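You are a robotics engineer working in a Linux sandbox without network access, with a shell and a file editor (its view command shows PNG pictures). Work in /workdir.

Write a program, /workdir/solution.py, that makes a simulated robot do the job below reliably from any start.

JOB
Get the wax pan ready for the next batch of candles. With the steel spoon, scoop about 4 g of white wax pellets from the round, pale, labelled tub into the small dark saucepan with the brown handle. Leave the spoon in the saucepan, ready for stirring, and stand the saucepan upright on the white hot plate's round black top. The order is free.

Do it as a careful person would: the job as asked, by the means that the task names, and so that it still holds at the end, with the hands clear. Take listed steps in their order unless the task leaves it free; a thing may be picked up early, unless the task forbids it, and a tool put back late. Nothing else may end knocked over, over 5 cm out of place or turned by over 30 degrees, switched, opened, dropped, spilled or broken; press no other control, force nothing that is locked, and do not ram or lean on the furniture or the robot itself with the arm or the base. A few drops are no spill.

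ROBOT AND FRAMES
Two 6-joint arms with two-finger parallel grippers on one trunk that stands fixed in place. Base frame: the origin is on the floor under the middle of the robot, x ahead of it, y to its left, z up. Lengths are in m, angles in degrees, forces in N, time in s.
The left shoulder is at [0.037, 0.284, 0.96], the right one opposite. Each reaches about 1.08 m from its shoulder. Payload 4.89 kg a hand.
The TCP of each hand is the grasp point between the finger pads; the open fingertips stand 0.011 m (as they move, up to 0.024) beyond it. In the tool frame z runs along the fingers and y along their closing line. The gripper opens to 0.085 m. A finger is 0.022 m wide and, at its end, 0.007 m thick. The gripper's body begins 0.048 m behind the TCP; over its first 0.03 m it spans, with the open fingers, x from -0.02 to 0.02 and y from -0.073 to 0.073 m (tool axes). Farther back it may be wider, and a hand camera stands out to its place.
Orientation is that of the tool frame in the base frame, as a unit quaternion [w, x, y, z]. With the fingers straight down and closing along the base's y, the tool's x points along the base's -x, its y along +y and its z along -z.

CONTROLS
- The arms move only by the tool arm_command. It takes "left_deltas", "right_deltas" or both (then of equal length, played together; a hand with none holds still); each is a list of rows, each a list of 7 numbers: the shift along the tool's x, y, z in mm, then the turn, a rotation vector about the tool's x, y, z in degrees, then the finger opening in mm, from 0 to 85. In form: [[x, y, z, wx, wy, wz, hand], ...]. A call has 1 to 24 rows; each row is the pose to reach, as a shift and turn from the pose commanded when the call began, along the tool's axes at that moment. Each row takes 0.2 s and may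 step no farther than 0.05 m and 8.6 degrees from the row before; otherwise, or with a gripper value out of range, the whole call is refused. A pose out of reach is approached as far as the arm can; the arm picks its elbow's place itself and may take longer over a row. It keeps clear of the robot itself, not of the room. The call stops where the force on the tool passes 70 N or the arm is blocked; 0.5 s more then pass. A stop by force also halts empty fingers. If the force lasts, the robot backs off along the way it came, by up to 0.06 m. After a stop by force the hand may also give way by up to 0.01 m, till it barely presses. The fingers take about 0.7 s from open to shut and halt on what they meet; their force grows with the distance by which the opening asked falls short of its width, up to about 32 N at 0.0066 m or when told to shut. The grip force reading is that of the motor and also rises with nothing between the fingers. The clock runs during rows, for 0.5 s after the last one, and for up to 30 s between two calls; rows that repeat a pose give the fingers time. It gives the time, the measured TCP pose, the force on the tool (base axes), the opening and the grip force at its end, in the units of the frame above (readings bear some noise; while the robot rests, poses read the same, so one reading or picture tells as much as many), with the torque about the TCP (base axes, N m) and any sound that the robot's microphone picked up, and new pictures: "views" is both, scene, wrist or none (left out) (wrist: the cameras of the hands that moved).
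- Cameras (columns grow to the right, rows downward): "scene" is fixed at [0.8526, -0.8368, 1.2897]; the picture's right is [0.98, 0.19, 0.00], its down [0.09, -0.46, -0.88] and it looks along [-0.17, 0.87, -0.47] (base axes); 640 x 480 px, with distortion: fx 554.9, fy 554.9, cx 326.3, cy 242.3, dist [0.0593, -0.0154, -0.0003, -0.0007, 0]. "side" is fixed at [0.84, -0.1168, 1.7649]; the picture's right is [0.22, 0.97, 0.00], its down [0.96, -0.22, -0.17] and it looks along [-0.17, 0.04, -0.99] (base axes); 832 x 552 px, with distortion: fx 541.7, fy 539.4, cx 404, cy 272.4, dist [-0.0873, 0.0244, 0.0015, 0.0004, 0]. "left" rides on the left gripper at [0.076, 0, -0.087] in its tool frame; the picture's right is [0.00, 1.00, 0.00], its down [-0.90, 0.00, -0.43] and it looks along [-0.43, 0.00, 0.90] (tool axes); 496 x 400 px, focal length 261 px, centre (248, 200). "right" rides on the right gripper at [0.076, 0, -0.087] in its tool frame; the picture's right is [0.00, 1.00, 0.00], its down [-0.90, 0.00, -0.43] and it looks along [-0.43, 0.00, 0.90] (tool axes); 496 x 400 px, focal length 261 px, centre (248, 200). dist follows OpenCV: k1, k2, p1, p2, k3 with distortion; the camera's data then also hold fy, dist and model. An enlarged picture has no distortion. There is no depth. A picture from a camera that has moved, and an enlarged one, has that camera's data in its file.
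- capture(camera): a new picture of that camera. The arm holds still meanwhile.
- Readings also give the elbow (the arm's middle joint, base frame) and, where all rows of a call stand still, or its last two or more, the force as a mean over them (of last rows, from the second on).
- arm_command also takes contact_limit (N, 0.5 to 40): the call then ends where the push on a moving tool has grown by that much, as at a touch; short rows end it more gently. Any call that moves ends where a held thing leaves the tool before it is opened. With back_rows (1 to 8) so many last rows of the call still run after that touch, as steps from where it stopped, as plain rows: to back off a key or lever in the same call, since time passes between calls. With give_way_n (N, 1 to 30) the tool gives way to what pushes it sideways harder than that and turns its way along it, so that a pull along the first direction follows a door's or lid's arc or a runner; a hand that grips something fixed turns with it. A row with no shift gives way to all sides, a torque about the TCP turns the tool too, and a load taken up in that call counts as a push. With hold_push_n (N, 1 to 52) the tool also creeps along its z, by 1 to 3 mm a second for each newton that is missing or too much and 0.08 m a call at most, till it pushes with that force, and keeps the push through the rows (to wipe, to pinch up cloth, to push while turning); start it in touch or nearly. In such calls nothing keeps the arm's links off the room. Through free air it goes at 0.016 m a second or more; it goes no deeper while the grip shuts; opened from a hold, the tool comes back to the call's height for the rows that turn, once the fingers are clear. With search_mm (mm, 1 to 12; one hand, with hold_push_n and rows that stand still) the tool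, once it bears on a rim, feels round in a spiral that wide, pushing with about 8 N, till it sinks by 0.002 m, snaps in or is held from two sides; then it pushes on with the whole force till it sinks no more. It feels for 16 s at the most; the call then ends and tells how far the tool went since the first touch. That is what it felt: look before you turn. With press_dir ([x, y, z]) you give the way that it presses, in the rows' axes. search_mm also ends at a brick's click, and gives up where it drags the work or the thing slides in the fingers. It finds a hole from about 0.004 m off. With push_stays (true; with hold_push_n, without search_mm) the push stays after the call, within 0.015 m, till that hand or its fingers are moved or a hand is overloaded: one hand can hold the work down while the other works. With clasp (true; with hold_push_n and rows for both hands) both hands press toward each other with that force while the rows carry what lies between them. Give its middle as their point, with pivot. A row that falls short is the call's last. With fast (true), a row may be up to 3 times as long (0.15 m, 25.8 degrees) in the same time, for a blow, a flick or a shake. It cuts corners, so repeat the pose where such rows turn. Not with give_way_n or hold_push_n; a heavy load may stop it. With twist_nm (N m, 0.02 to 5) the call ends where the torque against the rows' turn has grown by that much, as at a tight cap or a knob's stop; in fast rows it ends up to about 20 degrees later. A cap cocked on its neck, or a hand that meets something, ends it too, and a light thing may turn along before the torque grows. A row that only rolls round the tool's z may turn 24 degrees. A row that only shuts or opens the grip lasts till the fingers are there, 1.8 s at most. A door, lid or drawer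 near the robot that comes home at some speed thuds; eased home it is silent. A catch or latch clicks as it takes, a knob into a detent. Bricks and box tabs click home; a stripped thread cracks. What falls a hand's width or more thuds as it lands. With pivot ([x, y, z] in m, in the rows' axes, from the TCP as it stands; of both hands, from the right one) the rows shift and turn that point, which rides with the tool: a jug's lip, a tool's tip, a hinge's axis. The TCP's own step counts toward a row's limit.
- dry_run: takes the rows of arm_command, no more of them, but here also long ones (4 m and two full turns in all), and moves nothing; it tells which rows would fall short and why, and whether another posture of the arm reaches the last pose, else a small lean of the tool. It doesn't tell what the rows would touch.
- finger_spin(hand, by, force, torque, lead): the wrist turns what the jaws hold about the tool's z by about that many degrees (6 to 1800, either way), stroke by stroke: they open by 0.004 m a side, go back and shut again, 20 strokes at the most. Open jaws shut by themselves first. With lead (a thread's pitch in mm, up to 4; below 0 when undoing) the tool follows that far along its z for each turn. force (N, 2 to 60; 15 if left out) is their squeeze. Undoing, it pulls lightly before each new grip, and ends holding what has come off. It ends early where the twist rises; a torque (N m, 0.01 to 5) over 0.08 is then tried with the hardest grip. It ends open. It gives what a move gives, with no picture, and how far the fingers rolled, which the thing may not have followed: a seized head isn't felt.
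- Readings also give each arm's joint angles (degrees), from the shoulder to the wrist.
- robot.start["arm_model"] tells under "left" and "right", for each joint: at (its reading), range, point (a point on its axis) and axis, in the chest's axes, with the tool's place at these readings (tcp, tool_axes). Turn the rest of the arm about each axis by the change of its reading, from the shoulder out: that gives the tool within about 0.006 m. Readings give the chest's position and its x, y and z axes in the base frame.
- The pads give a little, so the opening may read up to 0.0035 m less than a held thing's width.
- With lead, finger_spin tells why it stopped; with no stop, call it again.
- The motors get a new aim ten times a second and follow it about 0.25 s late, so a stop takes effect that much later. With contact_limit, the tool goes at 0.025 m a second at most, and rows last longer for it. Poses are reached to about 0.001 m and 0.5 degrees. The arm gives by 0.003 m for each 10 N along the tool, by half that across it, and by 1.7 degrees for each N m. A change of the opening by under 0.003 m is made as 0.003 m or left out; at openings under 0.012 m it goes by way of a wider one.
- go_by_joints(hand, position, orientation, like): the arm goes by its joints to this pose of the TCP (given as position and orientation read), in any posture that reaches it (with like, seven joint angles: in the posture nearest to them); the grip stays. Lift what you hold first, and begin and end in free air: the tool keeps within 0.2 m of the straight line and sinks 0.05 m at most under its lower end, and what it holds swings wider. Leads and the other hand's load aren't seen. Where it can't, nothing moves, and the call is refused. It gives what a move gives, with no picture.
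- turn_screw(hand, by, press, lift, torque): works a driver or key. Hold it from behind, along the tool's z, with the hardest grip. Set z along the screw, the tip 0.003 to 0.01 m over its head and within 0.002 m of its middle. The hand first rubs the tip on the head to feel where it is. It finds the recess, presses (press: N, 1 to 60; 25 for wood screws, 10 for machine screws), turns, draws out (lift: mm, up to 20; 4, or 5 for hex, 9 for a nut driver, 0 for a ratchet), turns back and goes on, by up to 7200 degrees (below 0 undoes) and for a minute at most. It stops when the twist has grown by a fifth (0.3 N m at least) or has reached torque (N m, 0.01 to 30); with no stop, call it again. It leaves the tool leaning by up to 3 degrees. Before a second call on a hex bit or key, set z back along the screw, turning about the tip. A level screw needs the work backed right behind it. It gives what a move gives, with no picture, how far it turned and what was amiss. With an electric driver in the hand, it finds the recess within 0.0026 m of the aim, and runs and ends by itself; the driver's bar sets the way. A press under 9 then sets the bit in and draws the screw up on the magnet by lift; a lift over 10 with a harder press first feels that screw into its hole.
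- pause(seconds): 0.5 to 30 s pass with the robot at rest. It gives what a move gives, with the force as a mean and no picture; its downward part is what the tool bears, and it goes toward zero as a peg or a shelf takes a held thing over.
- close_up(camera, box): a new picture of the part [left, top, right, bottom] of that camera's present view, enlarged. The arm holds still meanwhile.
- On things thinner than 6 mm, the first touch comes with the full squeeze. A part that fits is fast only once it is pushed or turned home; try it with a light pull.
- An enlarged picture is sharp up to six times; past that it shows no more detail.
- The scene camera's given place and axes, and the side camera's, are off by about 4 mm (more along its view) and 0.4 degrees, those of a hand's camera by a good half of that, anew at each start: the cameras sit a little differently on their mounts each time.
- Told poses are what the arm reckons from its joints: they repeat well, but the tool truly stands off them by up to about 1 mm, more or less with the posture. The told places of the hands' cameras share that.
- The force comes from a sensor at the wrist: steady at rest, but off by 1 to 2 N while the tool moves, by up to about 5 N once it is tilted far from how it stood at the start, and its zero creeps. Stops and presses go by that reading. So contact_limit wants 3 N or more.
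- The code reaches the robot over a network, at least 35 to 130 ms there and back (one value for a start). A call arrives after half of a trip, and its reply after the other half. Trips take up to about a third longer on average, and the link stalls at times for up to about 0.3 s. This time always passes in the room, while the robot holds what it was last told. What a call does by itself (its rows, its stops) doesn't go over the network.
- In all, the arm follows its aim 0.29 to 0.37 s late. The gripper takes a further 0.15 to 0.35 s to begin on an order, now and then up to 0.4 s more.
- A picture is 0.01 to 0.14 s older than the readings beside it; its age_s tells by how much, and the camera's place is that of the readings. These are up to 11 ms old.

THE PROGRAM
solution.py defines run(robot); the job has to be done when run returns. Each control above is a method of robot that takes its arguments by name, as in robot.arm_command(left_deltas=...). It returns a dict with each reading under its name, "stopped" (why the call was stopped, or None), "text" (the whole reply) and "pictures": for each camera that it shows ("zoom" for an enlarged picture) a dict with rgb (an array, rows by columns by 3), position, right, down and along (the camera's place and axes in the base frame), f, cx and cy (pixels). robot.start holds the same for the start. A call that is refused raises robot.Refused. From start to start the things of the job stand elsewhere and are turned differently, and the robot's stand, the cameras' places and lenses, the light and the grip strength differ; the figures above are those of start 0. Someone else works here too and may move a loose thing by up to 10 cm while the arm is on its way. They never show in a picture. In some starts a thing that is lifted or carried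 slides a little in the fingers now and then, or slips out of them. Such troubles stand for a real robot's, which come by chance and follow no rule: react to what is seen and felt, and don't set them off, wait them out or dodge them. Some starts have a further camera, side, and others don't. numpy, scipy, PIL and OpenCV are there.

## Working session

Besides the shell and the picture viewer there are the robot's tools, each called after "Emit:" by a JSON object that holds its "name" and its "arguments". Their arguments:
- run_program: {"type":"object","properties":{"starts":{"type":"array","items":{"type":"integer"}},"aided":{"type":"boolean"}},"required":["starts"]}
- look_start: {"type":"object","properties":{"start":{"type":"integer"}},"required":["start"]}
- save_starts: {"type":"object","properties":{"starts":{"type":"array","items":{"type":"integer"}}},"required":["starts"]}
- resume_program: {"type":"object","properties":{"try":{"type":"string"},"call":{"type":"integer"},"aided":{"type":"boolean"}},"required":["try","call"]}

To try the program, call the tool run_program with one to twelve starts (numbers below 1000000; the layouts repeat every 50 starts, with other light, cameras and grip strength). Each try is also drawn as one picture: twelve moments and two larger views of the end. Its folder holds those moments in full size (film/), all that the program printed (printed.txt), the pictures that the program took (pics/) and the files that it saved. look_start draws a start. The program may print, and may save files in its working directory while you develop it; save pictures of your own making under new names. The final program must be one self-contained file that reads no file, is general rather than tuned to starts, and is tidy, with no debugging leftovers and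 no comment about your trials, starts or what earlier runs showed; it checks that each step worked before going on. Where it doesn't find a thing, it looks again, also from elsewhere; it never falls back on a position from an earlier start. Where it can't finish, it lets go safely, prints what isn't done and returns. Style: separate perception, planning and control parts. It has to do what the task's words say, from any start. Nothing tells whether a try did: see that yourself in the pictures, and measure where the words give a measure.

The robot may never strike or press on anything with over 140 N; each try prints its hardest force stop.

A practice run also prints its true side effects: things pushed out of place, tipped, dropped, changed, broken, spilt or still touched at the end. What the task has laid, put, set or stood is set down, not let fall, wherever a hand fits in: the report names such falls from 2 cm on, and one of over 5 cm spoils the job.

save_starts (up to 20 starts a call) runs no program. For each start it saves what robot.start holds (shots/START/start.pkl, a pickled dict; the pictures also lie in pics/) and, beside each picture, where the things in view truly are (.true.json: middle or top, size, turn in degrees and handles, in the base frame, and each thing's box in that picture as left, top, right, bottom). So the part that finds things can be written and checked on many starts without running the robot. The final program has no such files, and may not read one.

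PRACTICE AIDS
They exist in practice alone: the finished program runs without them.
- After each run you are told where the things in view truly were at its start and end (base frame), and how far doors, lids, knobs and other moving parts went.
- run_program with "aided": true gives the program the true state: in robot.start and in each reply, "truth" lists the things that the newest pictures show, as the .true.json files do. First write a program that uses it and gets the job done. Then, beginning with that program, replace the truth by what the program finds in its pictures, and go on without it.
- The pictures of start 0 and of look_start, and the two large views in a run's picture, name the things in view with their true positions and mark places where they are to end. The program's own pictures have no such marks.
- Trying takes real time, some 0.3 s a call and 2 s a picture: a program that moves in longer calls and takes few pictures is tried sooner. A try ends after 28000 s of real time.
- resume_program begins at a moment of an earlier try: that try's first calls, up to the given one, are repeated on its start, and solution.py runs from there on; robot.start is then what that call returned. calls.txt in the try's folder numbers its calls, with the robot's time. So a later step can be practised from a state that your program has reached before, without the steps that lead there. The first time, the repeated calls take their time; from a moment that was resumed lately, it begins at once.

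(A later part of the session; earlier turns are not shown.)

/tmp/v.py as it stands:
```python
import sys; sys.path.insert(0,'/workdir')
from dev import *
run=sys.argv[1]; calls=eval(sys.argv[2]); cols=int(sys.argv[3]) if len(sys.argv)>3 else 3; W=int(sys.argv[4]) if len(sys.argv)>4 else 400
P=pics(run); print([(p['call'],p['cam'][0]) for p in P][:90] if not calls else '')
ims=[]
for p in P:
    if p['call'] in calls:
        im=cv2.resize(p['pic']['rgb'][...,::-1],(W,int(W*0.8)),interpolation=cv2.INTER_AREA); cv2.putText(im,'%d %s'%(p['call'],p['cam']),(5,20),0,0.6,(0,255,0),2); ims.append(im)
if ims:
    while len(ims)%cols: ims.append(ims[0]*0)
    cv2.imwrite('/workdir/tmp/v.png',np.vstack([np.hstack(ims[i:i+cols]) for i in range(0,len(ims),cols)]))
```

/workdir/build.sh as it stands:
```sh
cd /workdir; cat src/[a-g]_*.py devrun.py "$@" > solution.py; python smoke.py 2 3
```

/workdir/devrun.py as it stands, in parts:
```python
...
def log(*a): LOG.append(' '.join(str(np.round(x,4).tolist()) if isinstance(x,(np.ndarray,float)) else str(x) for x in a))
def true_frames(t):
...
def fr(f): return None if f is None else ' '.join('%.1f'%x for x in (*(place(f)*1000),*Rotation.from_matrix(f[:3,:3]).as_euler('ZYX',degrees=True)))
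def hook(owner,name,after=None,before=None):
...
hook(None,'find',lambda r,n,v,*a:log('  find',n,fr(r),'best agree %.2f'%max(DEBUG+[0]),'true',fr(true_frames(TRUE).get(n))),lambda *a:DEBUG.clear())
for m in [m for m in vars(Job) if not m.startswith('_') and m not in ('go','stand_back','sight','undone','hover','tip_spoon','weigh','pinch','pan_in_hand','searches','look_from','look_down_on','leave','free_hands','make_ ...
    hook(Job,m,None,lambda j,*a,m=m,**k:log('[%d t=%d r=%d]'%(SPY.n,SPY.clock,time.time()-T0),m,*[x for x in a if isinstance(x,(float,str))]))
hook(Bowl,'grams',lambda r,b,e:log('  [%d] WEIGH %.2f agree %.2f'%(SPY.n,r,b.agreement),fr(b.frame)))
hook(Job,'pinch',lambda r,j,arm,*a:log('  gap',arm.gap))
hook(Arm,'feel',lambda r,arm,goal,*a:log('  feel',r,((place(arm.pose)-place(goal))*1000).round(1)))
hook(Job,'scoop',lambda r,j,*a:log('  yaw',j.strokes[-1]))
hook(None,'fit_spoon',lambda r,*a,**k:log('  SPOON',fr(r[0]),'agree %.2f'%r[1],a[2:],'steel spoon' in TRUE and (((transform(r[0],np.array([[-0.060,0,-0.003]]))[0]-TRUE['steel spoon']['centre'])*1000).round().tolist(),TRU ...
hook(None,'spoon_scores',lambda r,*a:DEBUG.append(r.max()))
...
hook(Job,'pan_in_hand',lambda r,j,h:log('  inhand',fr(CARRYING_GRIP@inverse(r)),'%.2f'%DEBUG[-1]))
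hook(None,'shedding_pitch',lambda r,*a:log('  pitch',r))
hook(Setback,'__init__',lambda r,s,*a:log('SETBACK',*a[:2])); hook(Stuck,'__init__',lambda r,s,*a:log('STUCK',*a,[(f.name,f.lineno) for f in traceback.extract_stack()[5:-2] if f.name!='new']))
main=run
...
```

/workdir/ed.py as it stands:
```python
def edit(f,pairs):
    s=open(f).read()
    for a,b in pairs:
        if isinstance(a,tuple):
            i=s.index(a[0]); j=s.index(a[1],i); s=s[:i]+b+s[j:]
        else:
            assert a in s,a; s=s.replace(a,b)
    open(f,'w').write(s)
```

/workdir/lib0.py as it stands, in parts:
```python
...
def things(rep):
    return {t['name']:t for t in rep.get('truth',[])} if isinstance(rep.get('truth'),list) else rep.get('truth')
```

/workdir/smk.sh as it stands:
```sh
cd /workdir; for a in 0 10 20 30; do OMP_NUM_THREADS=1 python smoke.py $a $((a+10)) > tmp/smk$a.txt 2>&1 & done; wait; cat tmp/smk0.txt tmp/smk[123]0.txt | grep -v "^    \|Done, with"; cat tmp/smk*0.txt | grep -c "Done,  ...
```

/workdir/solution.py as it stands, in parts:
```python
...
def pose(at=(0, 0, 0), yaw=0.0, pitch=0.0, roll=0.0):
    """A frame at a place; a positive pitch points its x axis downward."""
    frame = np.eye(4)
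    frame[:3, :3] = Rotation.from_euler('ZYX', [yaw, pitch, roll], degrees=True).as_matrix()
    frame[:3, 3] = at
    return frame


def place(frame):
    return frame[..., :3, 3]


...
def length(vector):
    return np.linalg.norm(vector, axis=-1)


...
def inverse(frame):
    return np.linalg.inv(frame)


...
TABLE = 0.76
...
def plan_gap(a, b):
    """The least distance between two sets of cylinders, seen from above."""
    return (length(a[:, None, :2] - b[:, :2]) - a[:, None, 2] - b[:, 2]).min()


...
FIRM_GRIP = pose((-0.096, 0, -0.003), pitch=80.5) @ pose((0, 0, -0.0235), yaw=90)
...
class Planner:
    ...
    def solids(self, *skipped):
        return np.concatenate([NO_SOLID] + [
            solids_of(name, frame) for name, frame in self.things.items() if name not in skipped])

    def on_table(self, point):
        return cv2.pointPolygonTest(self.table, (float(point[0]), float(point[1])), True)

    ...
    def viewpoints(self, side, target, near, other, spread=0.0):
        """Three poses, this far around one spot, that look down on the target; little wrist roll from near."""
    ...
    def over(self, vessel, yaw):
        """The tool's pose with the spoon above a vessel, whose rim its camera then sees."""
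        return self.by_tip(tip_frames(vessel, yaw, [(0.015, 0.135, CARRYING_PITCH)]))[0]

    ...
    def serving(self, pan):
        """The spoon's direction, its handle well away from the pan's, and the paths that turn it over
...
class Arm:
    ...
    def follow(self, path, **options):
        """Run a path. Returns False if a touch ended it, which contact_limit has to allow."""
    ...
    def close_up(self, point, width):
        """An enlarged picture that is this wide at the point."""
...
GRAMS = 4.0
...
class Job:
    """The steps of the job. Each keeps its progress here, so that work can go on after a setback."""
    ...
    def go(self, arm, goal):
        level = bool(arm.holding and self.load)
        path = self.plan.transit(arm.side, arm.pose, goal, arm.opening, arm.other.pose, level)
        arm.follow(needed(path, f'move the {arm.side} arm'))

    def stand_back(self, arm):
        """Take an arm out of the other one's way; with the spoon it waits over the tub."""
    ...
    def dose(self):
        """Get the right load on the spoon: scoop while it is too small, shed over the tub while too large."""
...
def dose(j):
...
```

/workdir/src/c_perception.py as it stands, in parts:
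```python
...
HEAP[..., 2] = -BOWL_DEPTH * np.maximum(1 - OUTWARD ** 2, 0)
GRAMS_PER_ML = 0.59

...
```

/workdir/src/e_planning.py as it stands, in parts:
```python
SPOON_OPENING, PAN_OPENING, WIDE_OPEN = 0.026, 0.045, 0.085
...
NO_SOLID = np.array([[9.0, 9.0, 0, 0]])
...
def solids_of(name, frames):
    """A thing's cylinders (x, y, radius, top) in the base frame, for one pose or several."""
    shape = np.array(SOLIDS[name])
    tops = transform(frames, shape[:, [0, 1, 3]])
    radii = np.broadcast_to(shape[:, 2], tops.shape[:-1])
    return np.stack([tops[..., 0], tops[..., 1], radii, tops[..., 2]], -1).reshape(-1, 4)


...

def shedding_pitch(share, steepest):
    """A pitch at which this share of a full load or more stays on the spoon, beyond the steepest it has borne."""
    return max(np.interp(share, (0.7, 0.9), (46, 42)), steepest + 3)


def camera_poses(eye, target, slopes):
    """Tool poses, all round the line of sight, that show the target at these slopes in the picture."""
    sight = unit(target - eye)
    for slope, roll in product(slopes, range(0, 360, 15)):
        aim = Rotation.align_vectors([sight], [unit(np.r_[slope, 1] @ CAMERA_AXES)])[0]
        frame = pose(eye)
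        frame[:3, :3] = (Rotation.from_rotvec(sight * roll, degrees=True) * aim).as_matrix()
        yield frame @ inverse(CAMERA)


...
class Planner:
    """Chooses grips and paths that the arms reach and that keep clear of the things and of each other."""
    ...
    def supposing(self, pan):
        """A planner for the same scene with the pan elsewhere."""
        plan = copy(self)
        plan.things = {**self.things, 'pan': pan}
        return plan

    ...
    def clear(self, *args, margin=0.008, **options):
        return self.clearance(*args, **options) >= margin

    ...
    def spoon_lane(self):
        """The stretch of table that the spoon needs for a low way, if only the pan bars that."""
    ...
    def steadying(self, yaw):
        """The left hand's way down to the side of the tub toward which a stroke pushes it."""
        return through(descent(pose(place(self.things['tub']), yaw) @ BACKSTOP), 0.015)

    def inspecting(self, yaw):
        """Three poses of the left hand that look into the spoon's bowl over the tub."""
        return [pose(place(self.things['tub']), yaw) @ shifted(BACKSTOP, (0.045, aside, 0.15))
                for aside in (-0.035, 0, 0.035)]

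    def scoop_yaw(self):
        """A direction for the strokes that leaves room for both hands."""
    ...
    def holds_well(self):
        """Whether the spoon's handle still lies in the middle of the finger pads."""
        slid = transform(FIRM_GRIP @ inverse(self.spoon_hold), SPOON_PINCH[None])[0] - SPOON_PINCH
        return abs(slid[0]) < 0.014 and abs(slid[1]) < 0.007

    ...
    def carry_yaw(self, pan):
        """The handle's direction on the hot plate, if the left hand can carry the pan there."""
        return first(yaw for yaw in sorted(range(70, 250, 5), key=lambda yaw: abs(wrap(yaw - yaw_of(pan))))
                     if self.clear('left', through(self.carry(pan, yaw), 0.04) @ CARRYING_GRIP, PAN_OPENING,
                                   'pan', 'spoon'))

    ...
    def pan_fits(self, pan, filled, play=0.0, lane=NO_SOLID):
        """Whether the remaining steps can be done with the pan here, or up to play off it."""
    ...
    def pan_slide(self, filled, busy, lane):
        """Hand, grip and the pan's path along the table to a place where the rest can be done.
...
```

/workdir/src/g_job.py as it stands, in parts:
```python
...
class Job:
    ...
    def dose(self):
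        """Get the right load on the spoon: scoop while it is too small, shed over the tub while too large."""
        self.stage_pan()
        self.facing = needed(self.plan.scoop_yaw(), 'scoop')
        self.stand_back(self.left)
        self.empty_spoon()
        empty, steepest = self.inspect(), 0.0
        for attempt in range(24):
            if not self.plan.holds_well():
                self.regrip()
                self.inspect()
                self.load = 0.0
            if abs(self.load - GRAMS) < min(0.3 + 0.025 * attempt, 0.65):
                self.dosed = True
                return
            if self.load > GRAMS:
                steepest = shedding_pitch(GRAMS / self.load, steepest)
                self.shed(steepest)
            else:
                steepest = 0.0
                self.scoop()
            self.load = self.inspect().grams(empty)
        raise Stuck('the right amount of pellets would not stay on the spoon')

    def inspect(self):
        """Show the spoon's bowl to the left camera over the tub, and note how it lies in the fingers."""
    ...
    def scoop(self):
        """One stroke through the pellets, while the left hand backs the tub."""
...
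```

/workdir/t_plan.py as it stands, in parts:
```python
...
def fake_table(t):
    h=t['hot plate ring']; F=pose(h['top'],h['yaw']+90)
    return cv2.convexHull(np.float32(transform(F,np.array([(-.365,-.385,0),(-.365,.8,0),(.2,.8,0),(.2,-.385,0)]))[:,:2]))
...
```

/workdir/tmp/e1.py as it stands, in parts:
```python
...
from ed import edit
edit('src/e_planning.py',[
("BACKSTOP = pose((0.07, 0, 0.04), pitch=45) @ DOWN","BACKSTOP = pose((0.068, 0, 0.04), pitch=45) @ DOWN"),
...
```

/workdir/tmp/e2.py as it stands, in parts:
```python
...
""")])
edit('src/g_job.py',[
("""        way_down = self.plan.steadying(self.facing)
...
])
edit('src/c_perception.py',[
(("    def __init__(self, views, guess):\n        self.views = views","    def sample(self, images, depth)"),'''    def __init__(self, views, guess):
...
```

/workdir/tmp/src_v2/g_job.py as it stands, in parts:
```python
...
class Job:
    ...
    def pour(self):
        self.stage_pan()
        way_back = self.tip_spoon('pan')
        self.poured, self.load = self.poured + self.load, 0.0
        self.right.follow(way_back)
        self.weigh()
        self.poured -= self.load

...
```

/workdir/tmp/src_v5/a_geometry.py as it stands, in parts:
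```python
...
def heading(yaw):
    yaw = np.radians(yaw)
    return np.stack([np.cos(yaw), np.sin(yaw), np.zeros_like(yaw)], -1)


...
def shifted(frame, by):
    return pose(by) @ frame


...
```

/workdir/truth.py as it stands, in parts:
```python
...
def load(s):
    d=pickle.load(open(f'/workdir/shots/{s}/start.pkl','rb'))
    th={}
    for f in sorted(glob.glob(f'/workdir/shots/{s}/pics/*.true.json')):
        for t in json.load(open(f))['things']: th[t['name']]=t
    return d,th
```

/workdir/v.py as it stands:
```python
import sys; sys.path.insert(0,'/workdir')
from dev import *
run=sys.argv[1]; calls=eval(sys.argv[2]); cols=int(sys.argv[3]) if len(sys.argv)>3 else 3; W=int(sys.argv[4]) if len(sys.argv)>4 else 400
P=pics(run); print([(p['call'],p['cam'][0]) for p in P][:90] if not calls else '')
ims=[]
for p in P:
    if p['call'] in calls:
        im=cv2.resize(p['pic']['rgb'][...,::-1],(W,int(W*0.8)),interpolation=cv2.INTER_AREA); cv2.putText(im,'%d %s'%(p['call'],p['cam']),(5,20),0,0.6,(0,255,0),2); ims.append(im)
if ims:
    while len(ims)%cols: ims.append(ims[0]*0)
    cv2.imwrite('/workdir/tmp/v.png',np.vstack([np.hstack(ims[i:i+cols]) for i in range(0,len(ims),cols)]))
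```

View /workdir/tmp/v.png

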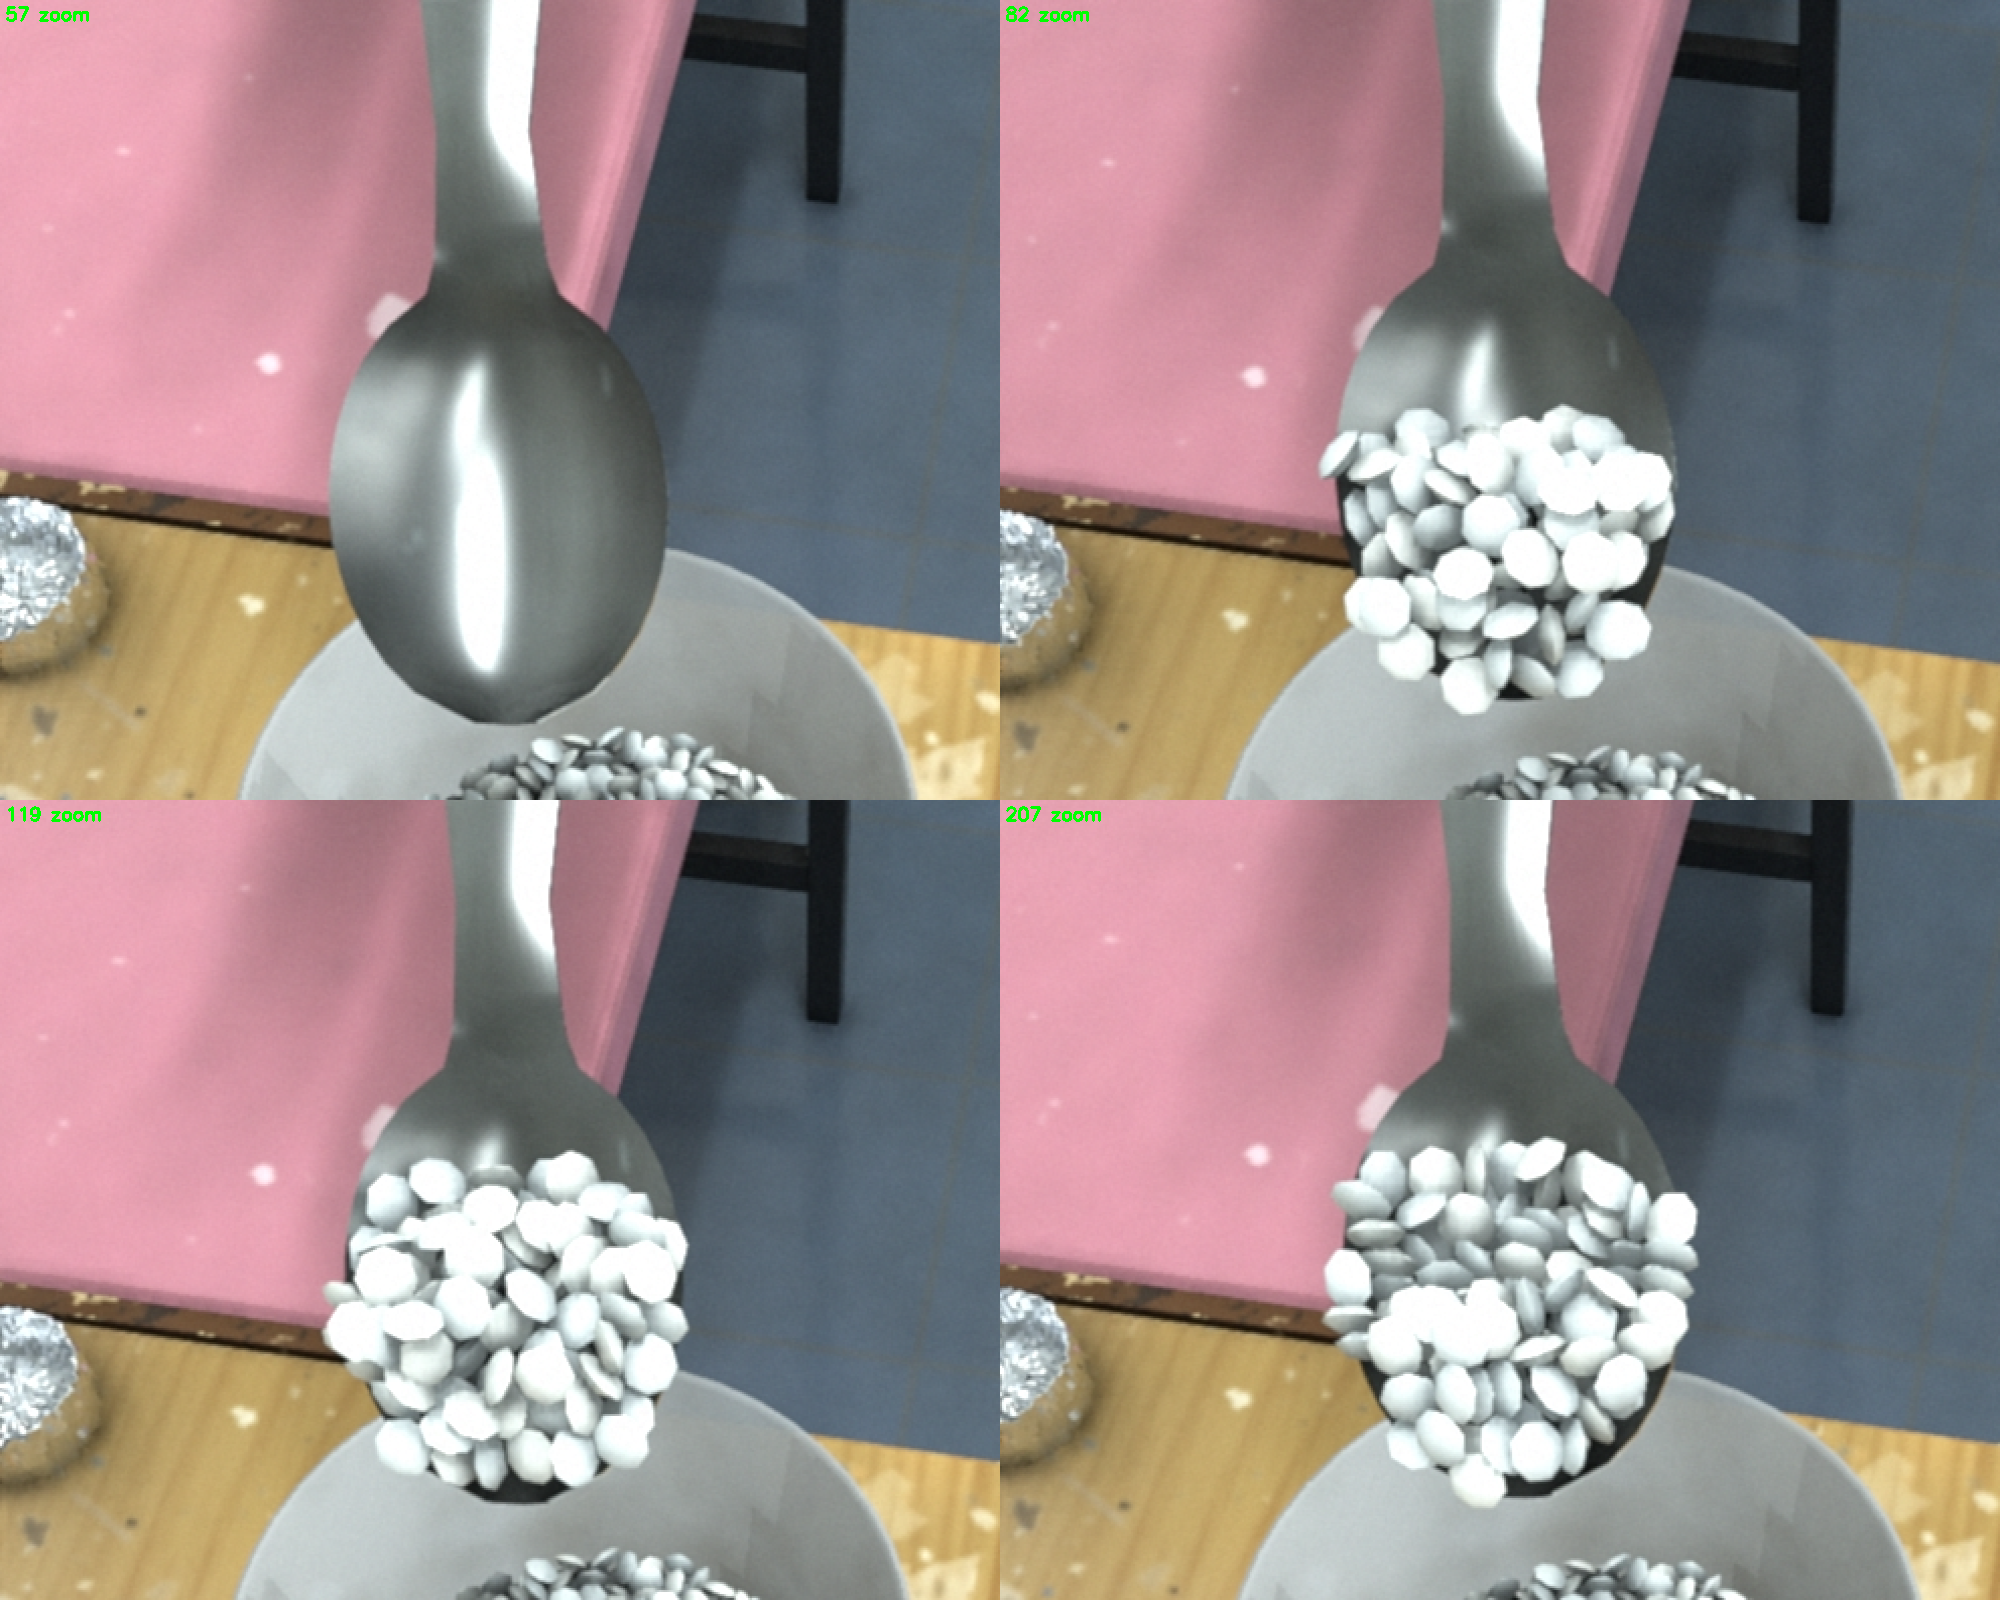

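```bash
cd /workdir && python - <<'E'
from ed import edit
edit('devrun.py',[("hook(Job,'scoop',lambda r,j,*a:log('  yaw',j.strokes[-1]))\n","hook(Job,'inspect',lambda r,j:log('  [%d] INSPECT a%.2f gap %.1f'%(SPY.n,r.agreement,j.right.gap*1000),fr(r.frame),'|',fr(FIRM_GRIP@inverse(j.plan.spoon_hold))))\n"),
("'weigh',","'inspect','empty_spoon','pinch_faces',"),
("hook(Bowl,'grams',lambda r,b,e:log('  [%d] WEIGH %.2f agree %.2f'%(SPY.n,r,b.agreement),fr(b.frame)))","hook(Bowl,'grams',lambda r,b,e:log('  [%d] WEIGH %.2f'%(SPY.n,r)))"),
("hook(None,'shedding_pitch',lambda r,*a:log('  pitch',r))\n","")])
E
cat > exp2.py <<'E'

# dev only: dump weighed loads on the table
def serve(j):
    global GRAMS
    used=[]
    for k in range(3):
        if k: GRAMS=(4,4.6,5.2)[k]; j.dose()
        j.inspect(); log('DUMP',j.load); print('load %.2f'%j.load); j.stand_back(j.left)
        tub=place(j.things['tub']); S=j.plan.solids('spoon')
        spots=sorted([np.array([x,y,TABLE]) for x in np.arange(0.56,0.86,0.02) for y in np.arange(-0.4,0.25,0.02)],key=lambda p:length(p-tub))
        for p in spots:
            if j.plan.on_table(p)>0.06 and plan_gap(np.array([[*p[:2],0.05,0]]),S)>0.01 and all(length(p-u)>0.09 for u in used):
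                sv=j.plan.serving(pose(p,90))
                if sv: break
        used.append(p); yaw,(pour,lay,back)=sv
        j.go(j.right,j.plan.over(pose(p),yaw)); j.right.follow(pour); j.right.follow(pour[::-1]); j.load=0.0
        j.stand_back(j.right)
        try:
            j.go(j.left,j.plan.viewpoints('left',p,j.left.pose,j.right.pose)[0]); j.left.close_up(p,0.16); log('  PHOTO',SPY.n)
        except Exception as e: log('nophoto',repr(e))
    raise SystemExit
Job.serve=serve
m2=main
def main(r):
    try: m2(r)
    except SystemExit: pass
E
sh build.sh exp2.py; python smoke.py 5 6; cat src/[a-g]_*.py devrun.py > solution.py; sh smk.sh
```

```text
2 load 4.01
load 4.82
load 5.53
     301 173 sc se sc sc sc sh
5 load 4.11
load 4.32
load 5.37
     394 228 sc se sc sc sc sc sc sc sc
40
```

```bash
cd /workdir && sh build.sh exp2.py
```

```text
2 load 4.01
load 4.82
load 5.53
     301 173 sc se sc sc sc sh
```

Emit:
{"name": "run_program", "arguments": {"starts": [1,5,9,34,8,28], "aided": true}}

```text
start 1: the program ran to its end; ended at 824 s after 630 calls; force stops 0; side effects: spilled 13 ml or g; spoon is still touched; something was spilt; picture: runs/034_start1/film.png
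truly, at the start (base frame, m): steel spoon middle [0.835, -0.109, 0.769], turned -89.0 degrees; wax pellet tub middle [0.767, -0.27, 0.798], turned -172.0 degrees; wax pan middle [0.635, 0.223, 0.793], turned 3.0 degrees; hot plate ring top [0.905, 0.047, 0.826], turned -90.0 degrees
truly, at the end (base frame, m): steel spoon middle [0.772, -0.345, 0.932], turned -83.0 degrees; wax pellet tub middle [0.761, -0.28, 0.798], turned -175.0 degrees; wax pan middle [0.635, 0.223, 0.793], turned 3.0 degrees; hot plate ring top [0.905, 0.047, 0.826], turned -90.0 degrees; foil mould middle [0.921, -0.341, 0.767], turned 58.0 degrees; foil mould middle [0.998, -0.331, 0.767], turned -81.0 degrees; foil mould middle [0.996, -0.29, 0.767], turned -119.0 degrees; wax-filled foil mould middle [0.919, -0.154, 0.767], turned 93.0 degrees; foil mould middle [1.034, -0.273, 0.767], turned 138.0 degrees; foil mould middle [0.979, -0.182, 0.767], turned -69.0 degrees; hot plate knob middle [0.817, 0.018, 0.792], turned to -0.0 degrees (shut 0.0, open 240.0); foil mould middle [0.956, -0.136, 0.767], turned 129.0 degrees; foil mould middle [1.023, -0.196, 0.767], turned 56.0 degrees; foil mould middle [1.055, -0.236, 0.767], turned 19.0 degrees; foil mould middle [1.011, -0.156, 0.767], turned -87.0 degrees; tabbed wick middle [1.107, -0.307, 0.765], turned 155.0 degrees
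truly, parts that move: hot plate knob turns from 0 (shut) to 240 (open) degrees: 0 at the start, 0 to 0 on the way, -0 at the end
load 3.49
load 4.71
load 5.61

start 5: the program ran to its end; ended at 1559 s after 1100 calls; force stops 0; side effects: spilled 16 ml or g; something was spilt; picture: runs/034_start5/film.png
truly, at the start (base frame, m): steel spoon middle [0.899, -0.067, 0.769], turned -84.0 degrees; wax pellet tub middle [0.682, -0.035, 0.798], turned 173.0 degrees; wax pan middle [0.743, 0.155, 0.793], turned -177.0 degrees; hot plate ring top [0.955, 0.095, 0.826], turned -85.0 degrees; hot plate knob middle [0.87, 0.059, 0.792], turned to 0.0 degrees (shut 0.0, open 240.0); phone charger middle [0.832, 0.553, 0.771], turned -87.0 degrees; hot plate cord middle [1.004, 0.385, 0.798]
truly, at the end (base frame, m): steel spoon middle [0.685, -0.085, 0.826], turned -80.0 degrees; wax pellet tub middle [0.676, -0.04, 0.798], turned 171.0 degrees; wax pan middle [0.741, 0.232, 0.793], turned 110.0 degrees; hot plate ring top [0.955, 0.095, 0.826], turned -85.0 degrees; hot plate knob middle [0.87, 0.059, 0.792], turned to -0.0 degrees (shut 0.0, open 240.0); foil mould middle [1.005, -0.29, 0.767], turned 63.0 degrees; wax-filled foil mould middle [0.986, -0.104, 0.767], turned 98.0 degrees; hot plate middle [0.949, 0.097, 0.794], turned -82.0 degrees; foil mould middle [1.022, -0.082, 0.767], turned 134.0 degrees; foil mould middle [1.048, -0.126, 0.767], turned -64.0 degrees; square felt mat middle [0.958, 0.099, 0.761], its own corners [[0.857, 0.183, 0.761], [0.876, -0.003, 0.761], [1.057, 0.015, 0.761], [1.038, 0.201, 0.761]], 100% lying open; foil mould middle [1.075, -0.232, 0.767], turned -114.0 degrees; foil mould middle [1.081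, -0.273, 0.767], turned -76.0 degrees; foil mould middle [1.032, -0.035, 0.767], turned 150.0 degrees; foil mould middle [1.078, -0.098, 0.767], turned -82.0 degrees; foil mould middle [1.094, -0.136, 0.767], turned 61.0 degrees
truly, parts that move: hot plate knob turns from 0 (shut) to 240 (open) degrees: 0 at the start, 0 to 0 on the way, -0 at the end; blue socket switch turns from -13 (shut) to 13 (open) degrees: 13 at the start, 13 to 13 on the way, 13 at the end
load 4.38
load 4.32
The spoon slipped out of the fingers; looking again.
load 4.73
load 4.57
Stopping: the right amount of pellets would not stay on the spoon.
Not done: the pellets in the pan; the spoon in the pan; the pan on the hot plate.

start 9: the program ran to its end; ended at 513 s after 365 calls; force stops 0; side effects: spilled 13 ml or g; spoon is still touched; something was spilt; picture: runs/034_start9/film.png
truly, at the start (base frame, m): steel spoon middle [0.865, -0.242, 0.769], turned -94.0 degrees; wax pellet tub middle [0.617, -0.095, 0.798], turned -101.0 degrees; wax pan middle [0.69, 0.15, 0.793], turned 88.0 degrees; hot plate ring top [0.947, -0.092, 0.826], turned -95.0 degrees; hot plate knob middle [0.858, -0.113, 0.792], turned to 0.0 degrees (shut 0.0, open 240.0); wax-filled foil mould middle [0.945, -0.293, 0.767], turned 88.0 degrees; hot plate middle [0.943, -0.089, 0.794], turned -92.0 degrees
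truly, at the end (base frame, m): steel spoon middle [0.626, -0.15, 0.932], turned -81.0 degrees; wax pellet tub middle [0.616, -0.088, 0.798], turned -100.0 degrees; wax pan middle [0.69, 0.15, 0.793], turned 88.0 degrees; hot plate ring top [0.947, -0.092, 0.826], turned -95.0 degrees; hot plate knob middle [0.858, -0.113, 0.792], turned to -0.0 degrees (shut 0.0, open 240.0); hot plate middle [0.943, -0.089, 0.794], turned -92.0 degrees; square felt mat middle [0.951, -0.089, 0.761], its own corners [[0.866, 0.011, 0.761], [0.853, -0.175, 0.761], [1.035, -0.188, 0.761], [1.048, -0.001, 0.761]], 100% lying open; wax-filled foil mould middle [0.945, -0.293, 0.767], turned 88.0 degrees; foil mould middle [0.984, -0.278, 0.767], turned 124.0 degrees; foil mould middle [1.002, -0.233, 0.767], turned 140.0 degrees; foil mould middle [1.002, -0.326, 0.767], turned -74.0 degrees; foil mould middle [1.032, -0.261, 0.767], turned -139.0 degrees; foil mould middle [0.932, -0.48, 0.767], turned 53.0 degrees
truly, parts that move: hot plate knob turns from 0 (shut) to 240 (open) degrees: 0 at the start, 0 to 0 on the way, -0 at the end
load 3.82
load 4.61
load 5.44

start 34: the program ran to its end; ended at 589 s after 412 calls; force stops 0; side effects: spilled 13 ml or g; spoon is still touched; something was spilt; picture: runs/034_start34/film.png
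truly, at the start (base frame, m): steel spoon middle [0.883, -0.034, 0.769], turned -85.0 degrees; wax pellet tub middle [0.768, -0.073, 0.798], turned -109.0 degrees; wax pan middle [0.704, 0.452, 0.793], turned 94.0 degrees; hot plate ring top [0.939, 0.127, 0.826], turned -85.0 degrees; hot plate knob middle [0.854, 0.091, 0.792], turned to 0.0 degrees (shut 0.0, open 240.0)
truly, at the end (base frame, m): steel spoon middle [0.773, -0.13, 0.933], turned -71.0 degrees; wax pellet tub middle [0.767, -0.067, 0.798], turned -109.0 degrees; wax pan middle [0.704, 0.452, 0.793], turned 94.0 degrees; hot plate ring top [0.939, 0.127, 0.826], turned -85.0 degrees; foil mould middle [0.987, -0.259, 0.767], turned 63.0 degrees; wax-filled foil mould middle [0.97, -0.072, 0.767], turned 98.0 degrees; hot plate knob middle [0.854, 0.091, 0.792], turned to -0.0 degrees (shut 0.0, open 240.0); foil mould middle [1.005, -0.051, 0.767], turned 133.0 degrees; foil mould middle [1.031, -0.095, 0.767], turned -64.0 degrees; foil mould middle [1.058, -0.201, 0.767], turned -114.0 degrees; foil mould middle [1.063, -0.242, 0.767], turned -76.0 degrees; foil mould middle [1.016, -0.003, 0.767], turned 150.0 degrees; foil mould middle [1.062, -0.067, 0.767], turned -82.0 degrees; foil mould middle [1.077, -0.105, 0.767], turned 60.0 degrees; foil mould middle [1.094, -0.181, 0.767], turned 143.0 degrees; foil mould middle [1.05, -0.027, 0.767], turned -130.0 degrees
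truly, parts that move: hot plate knob turns from 0 (shut) to 240 (open) degrees: 0 at the start, 0 to 0 on the way, -0 at the end
load 4.23
load 4.46
load 5.01

start 8: the program ran to its end; ended at 495 s after 329 calls; force stops 0; side effects: spilled 13 ml or g; spoon is still touched; something was spilt; picture: runs/034_start8/film.png
truly, at the start (base frame, m): steel spoon middle [0.92, -0.018, 0.769], turned -85.0 degrees; wax pellet tub middle [0.714, -0.093, 0.798], turned 94.0 degrees; wax pan middle [0.749, 0.092, 0.793], turned 94.0 degrees; hot plate ring top [0.977, 0.143, 0.826], turned -86.0 degrees
truly, at the end (base frame, m): steel spoon middle [0.741, -0.149, 0.935], turned -74.0 degrees; wax pellet tub middle [0.711, -0.086, 0.798], turned 94.0 degrees; wax pan middle [0.74, 0.153, 0.793], turned 110.0 degrees; hot plate ring top [0.977, 0.143, 0.826], turned -86.0 degrees; hot plate knob middle [0.892, 0.107, 0.792], turned to -0.0 degrees (shut 0.0, open 240.0); foil mould middle [1.023, -0.243, 0.767], turned 62.0 degrees; wax-filled foil mould middle [1.007, -0.056, 0.767], turned 97.0 degrees; hot plate middle [0.972, 0.144, 0.794], turned -83.0 degrees; foil mould middle [1.042, -0.036, 0.767], turned 133.0 degrees; foil mould middle [1.068, -0.08, 0.767], turned -65.0 degrees; foil mould middle [1.094, -0.186, 0.767], turned -114.0 degrees; foil mould middle [1.099, -0.227, 0.767], turned -77.0 degrees; square felt mat middle [0.981, 0.146, 0.761], its own corners [[0.881, 0.232, 0.761], [0.897, 0.046, 0.761], [1.079, 0.061, 0.761], [1.063, 0.248, 0.761]], 100% lying open; foil mould middle [1.054, 0.012, 0.767], turned 149.0 degrees; foil mould middle [1.099, -0.052, 0.767], turned -83.0 degrees; foil mould middle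 [1.114, -0.09, 0.767], turned 60.0 degrees
truly, parts that move: hot plate knob turns from 0 (shut) to 240 (open) degrees: 0 at the start, 0 to 0 on the way, -0 at the end; blue socket switch turns from -13 (shut) to 13 (open) degrees: 13 at the start, 13 to 13 on the way, 13 at the end
load 4.33
load 4.90
load 5.35

start 28: the program ran to its end; ended at 667 s after 479 calls; force stops 0; side effects: spilled 13 ml or g; spoon is still touched; something was spilt; picture: runs/034_start28/film.png
truly, at the start (base frame, m): steel spoon middle [0.89, -0.124, 0.769], turned -92.0 degrees; wax pellet tub middle [0.782, -0.179, 0.798], turned -177.0 degrees; wax pan middle [0.736, 0.088, 0.793], turned 47.0 degrees; hot plate ring top [0.966, 0.029, 0.826], turned -92.0 degrees; foil mould middle [0.967, -0.36, 0.767], turned 56.0 degrees; wax-filled foil mould middle [0.972, -0.172, 0.767], turned 91.0 degrees
truly, at the end (base frame, m): steel spoon middle [0.784, -0.228, 0.933], turned -88.0 degrees; wax pellet tub middle [0.781, -0.163, 0.798], turned -177.0 degrees; wax pan middle [0.736, 0.088, 0.793], turned 47.0 degrees; hot plate ring top [0.966, 0.029, 0.826], turned -92.0 degrees; hot plate knob middle [0.878, 0.004, 0.792], turned to -0.0 degrees (shut 0.0, open 240.0); foil mould middle [0.967, -0.36, 0.767], turned 56.0 degrees; wax-filled foil mould middle [0.972, -0.172, 0.767], turned 91.0 degrees; hot plate middle [0.961, 0.031, 0.794], turned -90.0 degrees; foil mould middle [1.01, -0.156, 0.767], turned 126.0 degrees; foil mould middle [1.031, -0.203, 0.767], turned -71.0 degrees; foil mould middle [1.044, -0.311, 0.767], turned -121.0 degrees; foil mould middle [1.044, -0.353, 0.767], turned -83.0 degrees; square felt mat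 middle [0.97, 0.032, 0.761], its own corners [[0.881, 0.129, 0.761], [0.876, -0.058, 0.761], [1.058, -0.064, 0.761], [1.063, 0.123, 0.761]], 100% lying open; foil mould middle [1.027, -0.11, 0.767], turned 143.0 degrees; foil mould middle [1.075, -0.218, 0.767], turned 53.0 degrees; foil mould middle [1.083, -0.296, 0.767], turned 136.0 degrees
truly, parts that move: hot plate knob turns from 0 (shut) to 240 (open) degrees: 0 at the start, 0 to 0 on the way, -0 at the end
load 3.98
load 4.90
load 5.21
```

```bash
cd /workdir; cat > ex.py <<'E'
import sys,glob,re
for d in sorted(glob.glob(f'runs/{sys.argv[1]}_start*')):
    o=[]
    for l in open(d+'/log.txt'):
        w=l.split()
        if 'WEIGH' in l: o.append(w[2][:-1] if len(w[2])==4 else w[2])
        elif re.search(r'\] scoop',l): o.append('|')
        elif re.search(r'\] shed',l): o.append('s%d'%float(w[-1]))
        elif re.search(r'\] regrip',l): o.append('REGRIP')
        elif l.startswith(('DUMP','SETBACK','STUCK')): o.append(' '.join(w[:4 if 'DUMP' not in l else 1])+'\n   ')
    print(d[9:],*o)
E
python ex.py 034; grep -h PHOTO runs/034_start9/log.txt runs/034_start8/log.txt
```

```text
start1 | 6.4 REGRIP | 7.6 s46 5.9 REGRIP | 7.6 s46 6.5 s49 5.7 REGRIP | 7.8 s46 7.1 s49 6.7 s52 7.0 REGRIP | 7.9 s46 7.1 s49 6.9 s52 6.1 s55 5.4 s58 5.0 s61 4.7 s64 3.4 DUMP
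    | 5.4 s43 5.2 s46 4.7 DUMP
    | 3.8 | 4.0 | 4.7 | 6.2 s43 6.3 s46 5.6 DUMP
   
start28 | 5.7 s45 3.9 DUMP
    | 3.8 | 3.4 | 4.9 DUMP
    | 2.4 | 4.2 REGRIP | 3.6 | 3.3 REGRIP | 3.8 | 4.1 REGRIP | 3.8 REGRIP | 4.1 | 5.2 DUMP
   
start34 | 5.6 s45 4.5 s48 4.2 DUMP
    | 4.1 | 5.5 s43 4.4 DUMP
    REGRIP | 2.7 REGRIP | 4.3 REGRIP | 4.6 | 5.4 REGRIP | 5.0 DUMP
   
start5 | 6.8 s46 4.8 s49 4.6 s52 4.3 DUMP
    | 2.6 REGRIP | 5.6 s43 4.3 DUMP
    SETBACK spoon slipped out
    | 3.5 | 3.2 | 3.8 | 3.4 | 4.7 DUMP
    | 2.7 | 5.1 s42 3.3 | 4.0 | 4.5 DUMP
    | 2.0 REGRIP | 2.4 | 2.6 | 3.1 | 2.9 | 3.0 | 3.3 | 4.3 REGRIP | 4.0 REGRIP | 3.8 | 4.5 REGRIP | 3.6 | 4.4 REGRIP | 3.5 | 3.5 | 4.0 | 3.9 | 3.3 | 4.7 REGRIP | 3.8 | 3.4 | 4.0 | 4.0 | 3.6 STUCK the right amount
   
start8 | 5.7 s46 5.4 s49 4.3 DUMP
    | 3.5 | 5.9 s44 4.9 DUMP
    REGRIP | 4.2 | 4.7 | 5.3 DUMP
   
start9 | 6.6 s46 6.2 s49 6.2 s52 5.9 s55 3.8 DUMP
    | 3.8 | 4.6 DUMP
    | 2.7 | 3.9 | 4.6 | 4.7 | 5.7 s42 5.4 DUMP
   
  PHOTO 153
  PHOTO 224
  PHOTO 365
  PHOTO 137
  PHOTO 221
  PHOTO 329
```

```bash
cd /workdir && python v.py 034_start9 "[153,224,365]" 3 600; grep -n -B12 -A3 "SETBACK" runs/034_start5/log.txt | cut -c1-170; grep "INSPECT\|regrip" runs/034_start1/log.txt | head -24 | cut -d'|' -f2 | tr '\n' ';'
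```

```text
66-  track tub agree 0.90 [0.3, -0.1, 0.0] true [-0.4, -0.5, 0.0]
67-  track tub agree 0.90 [-0.5, -0.4, 0.0] true [-0.9, -0.9, 0.0]
68-  [217] INSPECT a0.89 gap 2.4 685.2 -42.1 904.8 100.9 27.2 0.0 | 6.6 -3.7 -1.3 1.3 0.9 -0.9
69-  [217] WEIGH 5.69
70-[217 t=342 r=798] shed 43.8194
71-  track tub agree 0.90 [0.2, -0.0, 0.0] true [-0.7, -0.9, 0.0]
72-  [230] INSPECT a0.88 gap 2.4 682.4 -41.8 908.2 99.8 26.3 0.1 | 7.4 -3.7 0.5 1.2 0.4 -0.6
73-  [230] WEIGH 4.32
74-  track tub agree 0.89 [-0.0, 0.3, 0.0] true [-0.8, -0.6, 0.0]
75-  [241] INSPECT a0.88 gap 2.4 683.5 -44.1 905.9 99.7 27.2 0.2 | 7.0 -3.8 0.1 1.2 0.4 -0.4
76-DUMP 4.3215
77-   [244 t=374.0] stopped in row 21 (right hand): the held thing left the tool; the commanded pose is now the measured one
78:SETBACK spoon slipped out of the fingers
79-[244 t=374 r=872] recover
80-[245 t=375 r=875] survey
81-[245 t=375 r=875] locate_spoon
 0.6 -1.3 0.1 0.9 0.1 -0.1; 0.4 -2.4 -0.5 3.1 0.5 -0.6;[79 t=155 r=328] regrip; 4.7 -1.1 0.2 0.5 0.3 -0.3; 2.3 -1.5 0.0 2.0 0.9 0.1; 1.3 -1.9 -0.4 3.5 0.7 -1.0;[129 t=212 r=478] regrip; 2.7 -0.1 0.9 0.8 0.3 0.4; 2.3 -0.2 -0.8 0.8 1.6 0.3; 1.8 -0.1 0.2 3.2 0.7 0.2; 1.4 -0.4 -0.6 3.7 2.9 0.3;[192 t=283 r=666] regrip; 1.6 -2.0 -0.8 1.8 0.8 -0.6; 1.6 -2.0 -0.8 1.7 0.8 -0.2; 1.5 -1.8 -1.3 1.8 1.3 -0.1; 1.5 -1.8 -0.3 1.7 0.8 -0.1; 1.5 -1.6 -1.3 6.3 1.1 1.3;[268 t=366 r=880] regrip; 3.8 -1.9 -0.3 -0.5 0.8 0.6; 3.9 -2.1 0.3 -0.4 0.6 0.2; 3.7 -1.8 0.2 -0.5 0.9 0.3; 3.6 -2.1 -0.0 -0.7 0.8 0.8; 4.6 -1.6 2.5 -0.3 -0.4 1.9; 3.6 -1.9 0.1 -0.4 1.0 0.4;
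```

View /workdir/tmp/v.png

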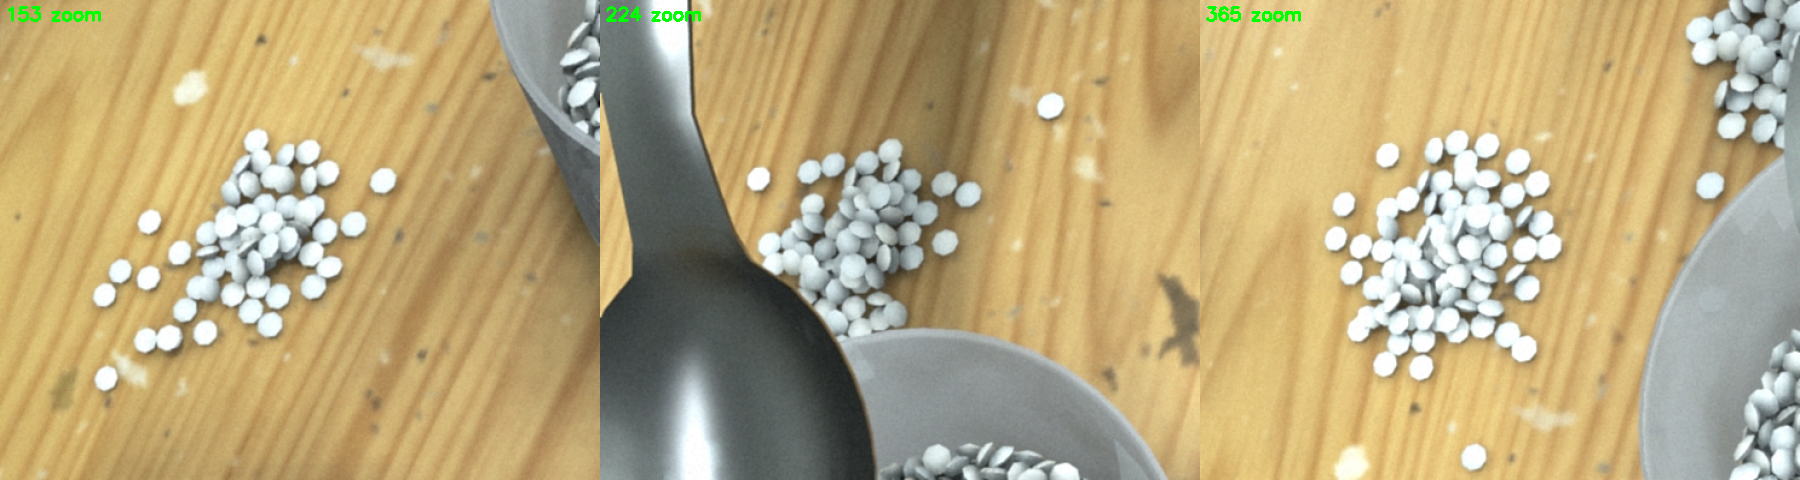

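```bash
cd /workdir && python - <<'E'
from ed import edit
edit('src/c_perception.py',[("GRAMS_PER_ML = 0.59","GRAMS_PER_ML = 0.545")])
edit('src/e_planning.py',[(("def shedding_pitch","def camera_poses"),'''def shedding_pitch(excess, steepest):
    """A pitch at which up to this many grams slide off the spoon, beyond the steepest that its load has borne."""
    return max(steepest, 40.5) + 2.5 * max(excess, 1)


'''),("abs(slid[1]) < 0.007","abs(slid[1]) < 0.008")])
edit('src/g_job.py',[("shedding_pitch(GRAMS / self.load, steepest)","shedding_pitch(self.load - GRAMS, steepest)"),("range(24)","range(36)"),("0.3 + 0.025 * attempt, 0.65","0.3 + 0.02 * attempt, 0.65")])
E
cat > t2.py <<'E'
from t_plan import *
import random
random.seed(int(sys.argv[1])); bad=n=0
for s in range(40):
    d,t=load(s); T=true_frames(t); T['spoon']=T['spoon']@pose(roll=-13.5); P=Planner(d,T); P.table=fake_table(t)
    lane=P.spoon_lane()
    if not P.pan_fits(T['pan'],False,0.012,lane): T['pan']=P.pan_slide(False,None,lane)[2][-1]
    del T['spoon']; tub0=T['tub']; pan0=T['pan']
    for k in range(4):
        T['pan']=pan0
        while True:
            T['tub']=shifted(tub0,random.uniform(0.04,0.1)*heading(random.uniform(0,360)))
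            if P.on_table(place(T['tub']))>0.05 and plan_gap(solids_of('tub',T['tub']),P.solids('tub'))>0.015: break
        n+=1
        if P.pan_fits(T['pan'],False): continue
        Q=P.supposing(pose((9,9,0))); o=''
        if Q.scoop_yaw() is None:
            for y in range(-30,151,10):
                right=np.array([Q.over(T['tub'],y),*np.concatenate(Q.scoop(y))]); left=[*Q.inspecting(y),*Q.steadying(y)]
                o+='r' if not Q.clear('right',right,0.01,'tub') else 'j' if not Q.clear('left',left,PAN_OPENING,'tub','pan','plate') else 'o' if not Q.clear('left',left,PAN_OPENING,'tub') else 'x' if not Q.clear('left',left,PAN_OPENING,'tub',other=right[::3]) else '.'
        elif P.pan_slide(False,pose((0.75,-0.3,1.0),90,27)@FIRM_GRIP,NO_SOLID): continue
        bad+=1; print(s,o,place(T['tub'])[:2].round(2),place(T['plate'])[:2].round(2),place(T['pan'])[:2].round(2),P.scoop_yaw(),P.serving(T['pan']) and 1,P.carry_yaw(T['pan']),flush=True)
print(bad,n)
E
(OMP_NUM_THREADS=1 timeout 550 python t2.py 1 > tmp/a.txt &  OMP_NUM_THREADS=1 timeout 550 python t2.py 2 > tmp/b.txt; wait); cat tmp/a.txt tmp/b.txt; python mv.py 029 030 031 032 033 034 2>&1 | cut -c1-1500
```

```text
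1 jjjjjjjjjjjjjrrrrrr [ 0.85 -0.27] [0.9  0.05] [0.58 0.22] None 1 110
1 jjjjjjjjjjjjjrrrrrr [ 0.86 -0.25] [0.9  0.05] [0.58 0.22] None 1 110
10 jjjjjjjjjjjjjrrrrrr [ 0.84 -0.26] [ 0.96 -0.  ] [0.7  0.04] None 1 110
19 jjjjjjjjjjjjjrrrrrr [ 0.81 -0.33] [ 0.97 -0.08] [0.72 0.18] None 1 110
30 rjjjjjjjjjjjoorrrrr [ 0.87 -0.1 ] [0.96 0.09] [0.68 0.14] None 1 110
31 rjjjjjjjjjjjoorrrrr [ 0.85 -0.09] [0.99 0.02] [0.7  0.22] None 1 110
33 jjjjjjjjjjjjjrrrrrr [ 0.87 -0.29] [ 0.97 -0.04] [0.7  0.06] None 1 110
34 rrjjjjjjjjjooorrrrr [ 0.83 -0.06] [0.94 0.13] [0.71 0.39] None 1 95
8 160
0 jjjjjjjjjjjjjrrrrrr [ 0.84 -0.37] [ 0.97 -0.04] [ 0.71 -0.06] None 1 95
1 jjjjjjjjjjjjjrrrrrr [ 0.85 -0.27] [0.9  0.05] [0.58 0.22] None 1 110
10 jjjjjjjjjjjjjrrrrrr [ 0.85 -0.24] [ 0.96 -0.  ] [0.7  0.04] None 1 110
17 rrjjjjjjjjjooorrrrr [ 0.83 -0.06] [0.93 0.16] [0.59 0.1 ] None 1 90
20 jjjjjjjjjjjjjrrrrrr [ 0.87 -0.23] [0.98 0.1 ] [0.8  0.21] None 1 145
28 jjjjjjjjjjjjjrrrrrr [ 0.85 -0.24] [0.97 0.03] [0.7  0.05] None 1 95
29 rrjjjjjjjjjooorrrrr [ 0.86 -0.  ] [0.98 0.13] [0.7  0.28] None 1 110
31 rjjjjjjjjjjjoorrrrr [ 0.84 -0.12] [0.99 0.02] [0.7  0.22] None 1 110
33 jjjjjjjjjjjjrrrrrrr [ 0.88 -0.35] [ 0.97 -0.04] [0.7  0.06] None 1 110
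33 jjjjjjjjjjjjjrrrrrr [ 0.83 -0.31] [ 0.97 -0.04] [0.7  0.06] None 1 110
34 rrjjjjjjjjjooorrrrr [ 0.84 -0.03] [0.94 0.13] [0.71 0.39] None 1 95
11 160
Traceback (most recent call last):
  File "/workdir/mv.py", line 4, in <module>
    for p in pics(run):
             ~~~~^^^^^
  File "/workdir/dev.py", line 15, in pics
    out=pickle.load(open(f'/workdir/runs/{run}/pics.pkl','rb'))
                    ~~~~^^^^^^^^^^^^^^^^^^^^^^^^^^^^^^^^^^^^^^
FileNotFoundError: [Errno 2] No such file or directory: '/workdir/runs/029/pics.pkl'
```

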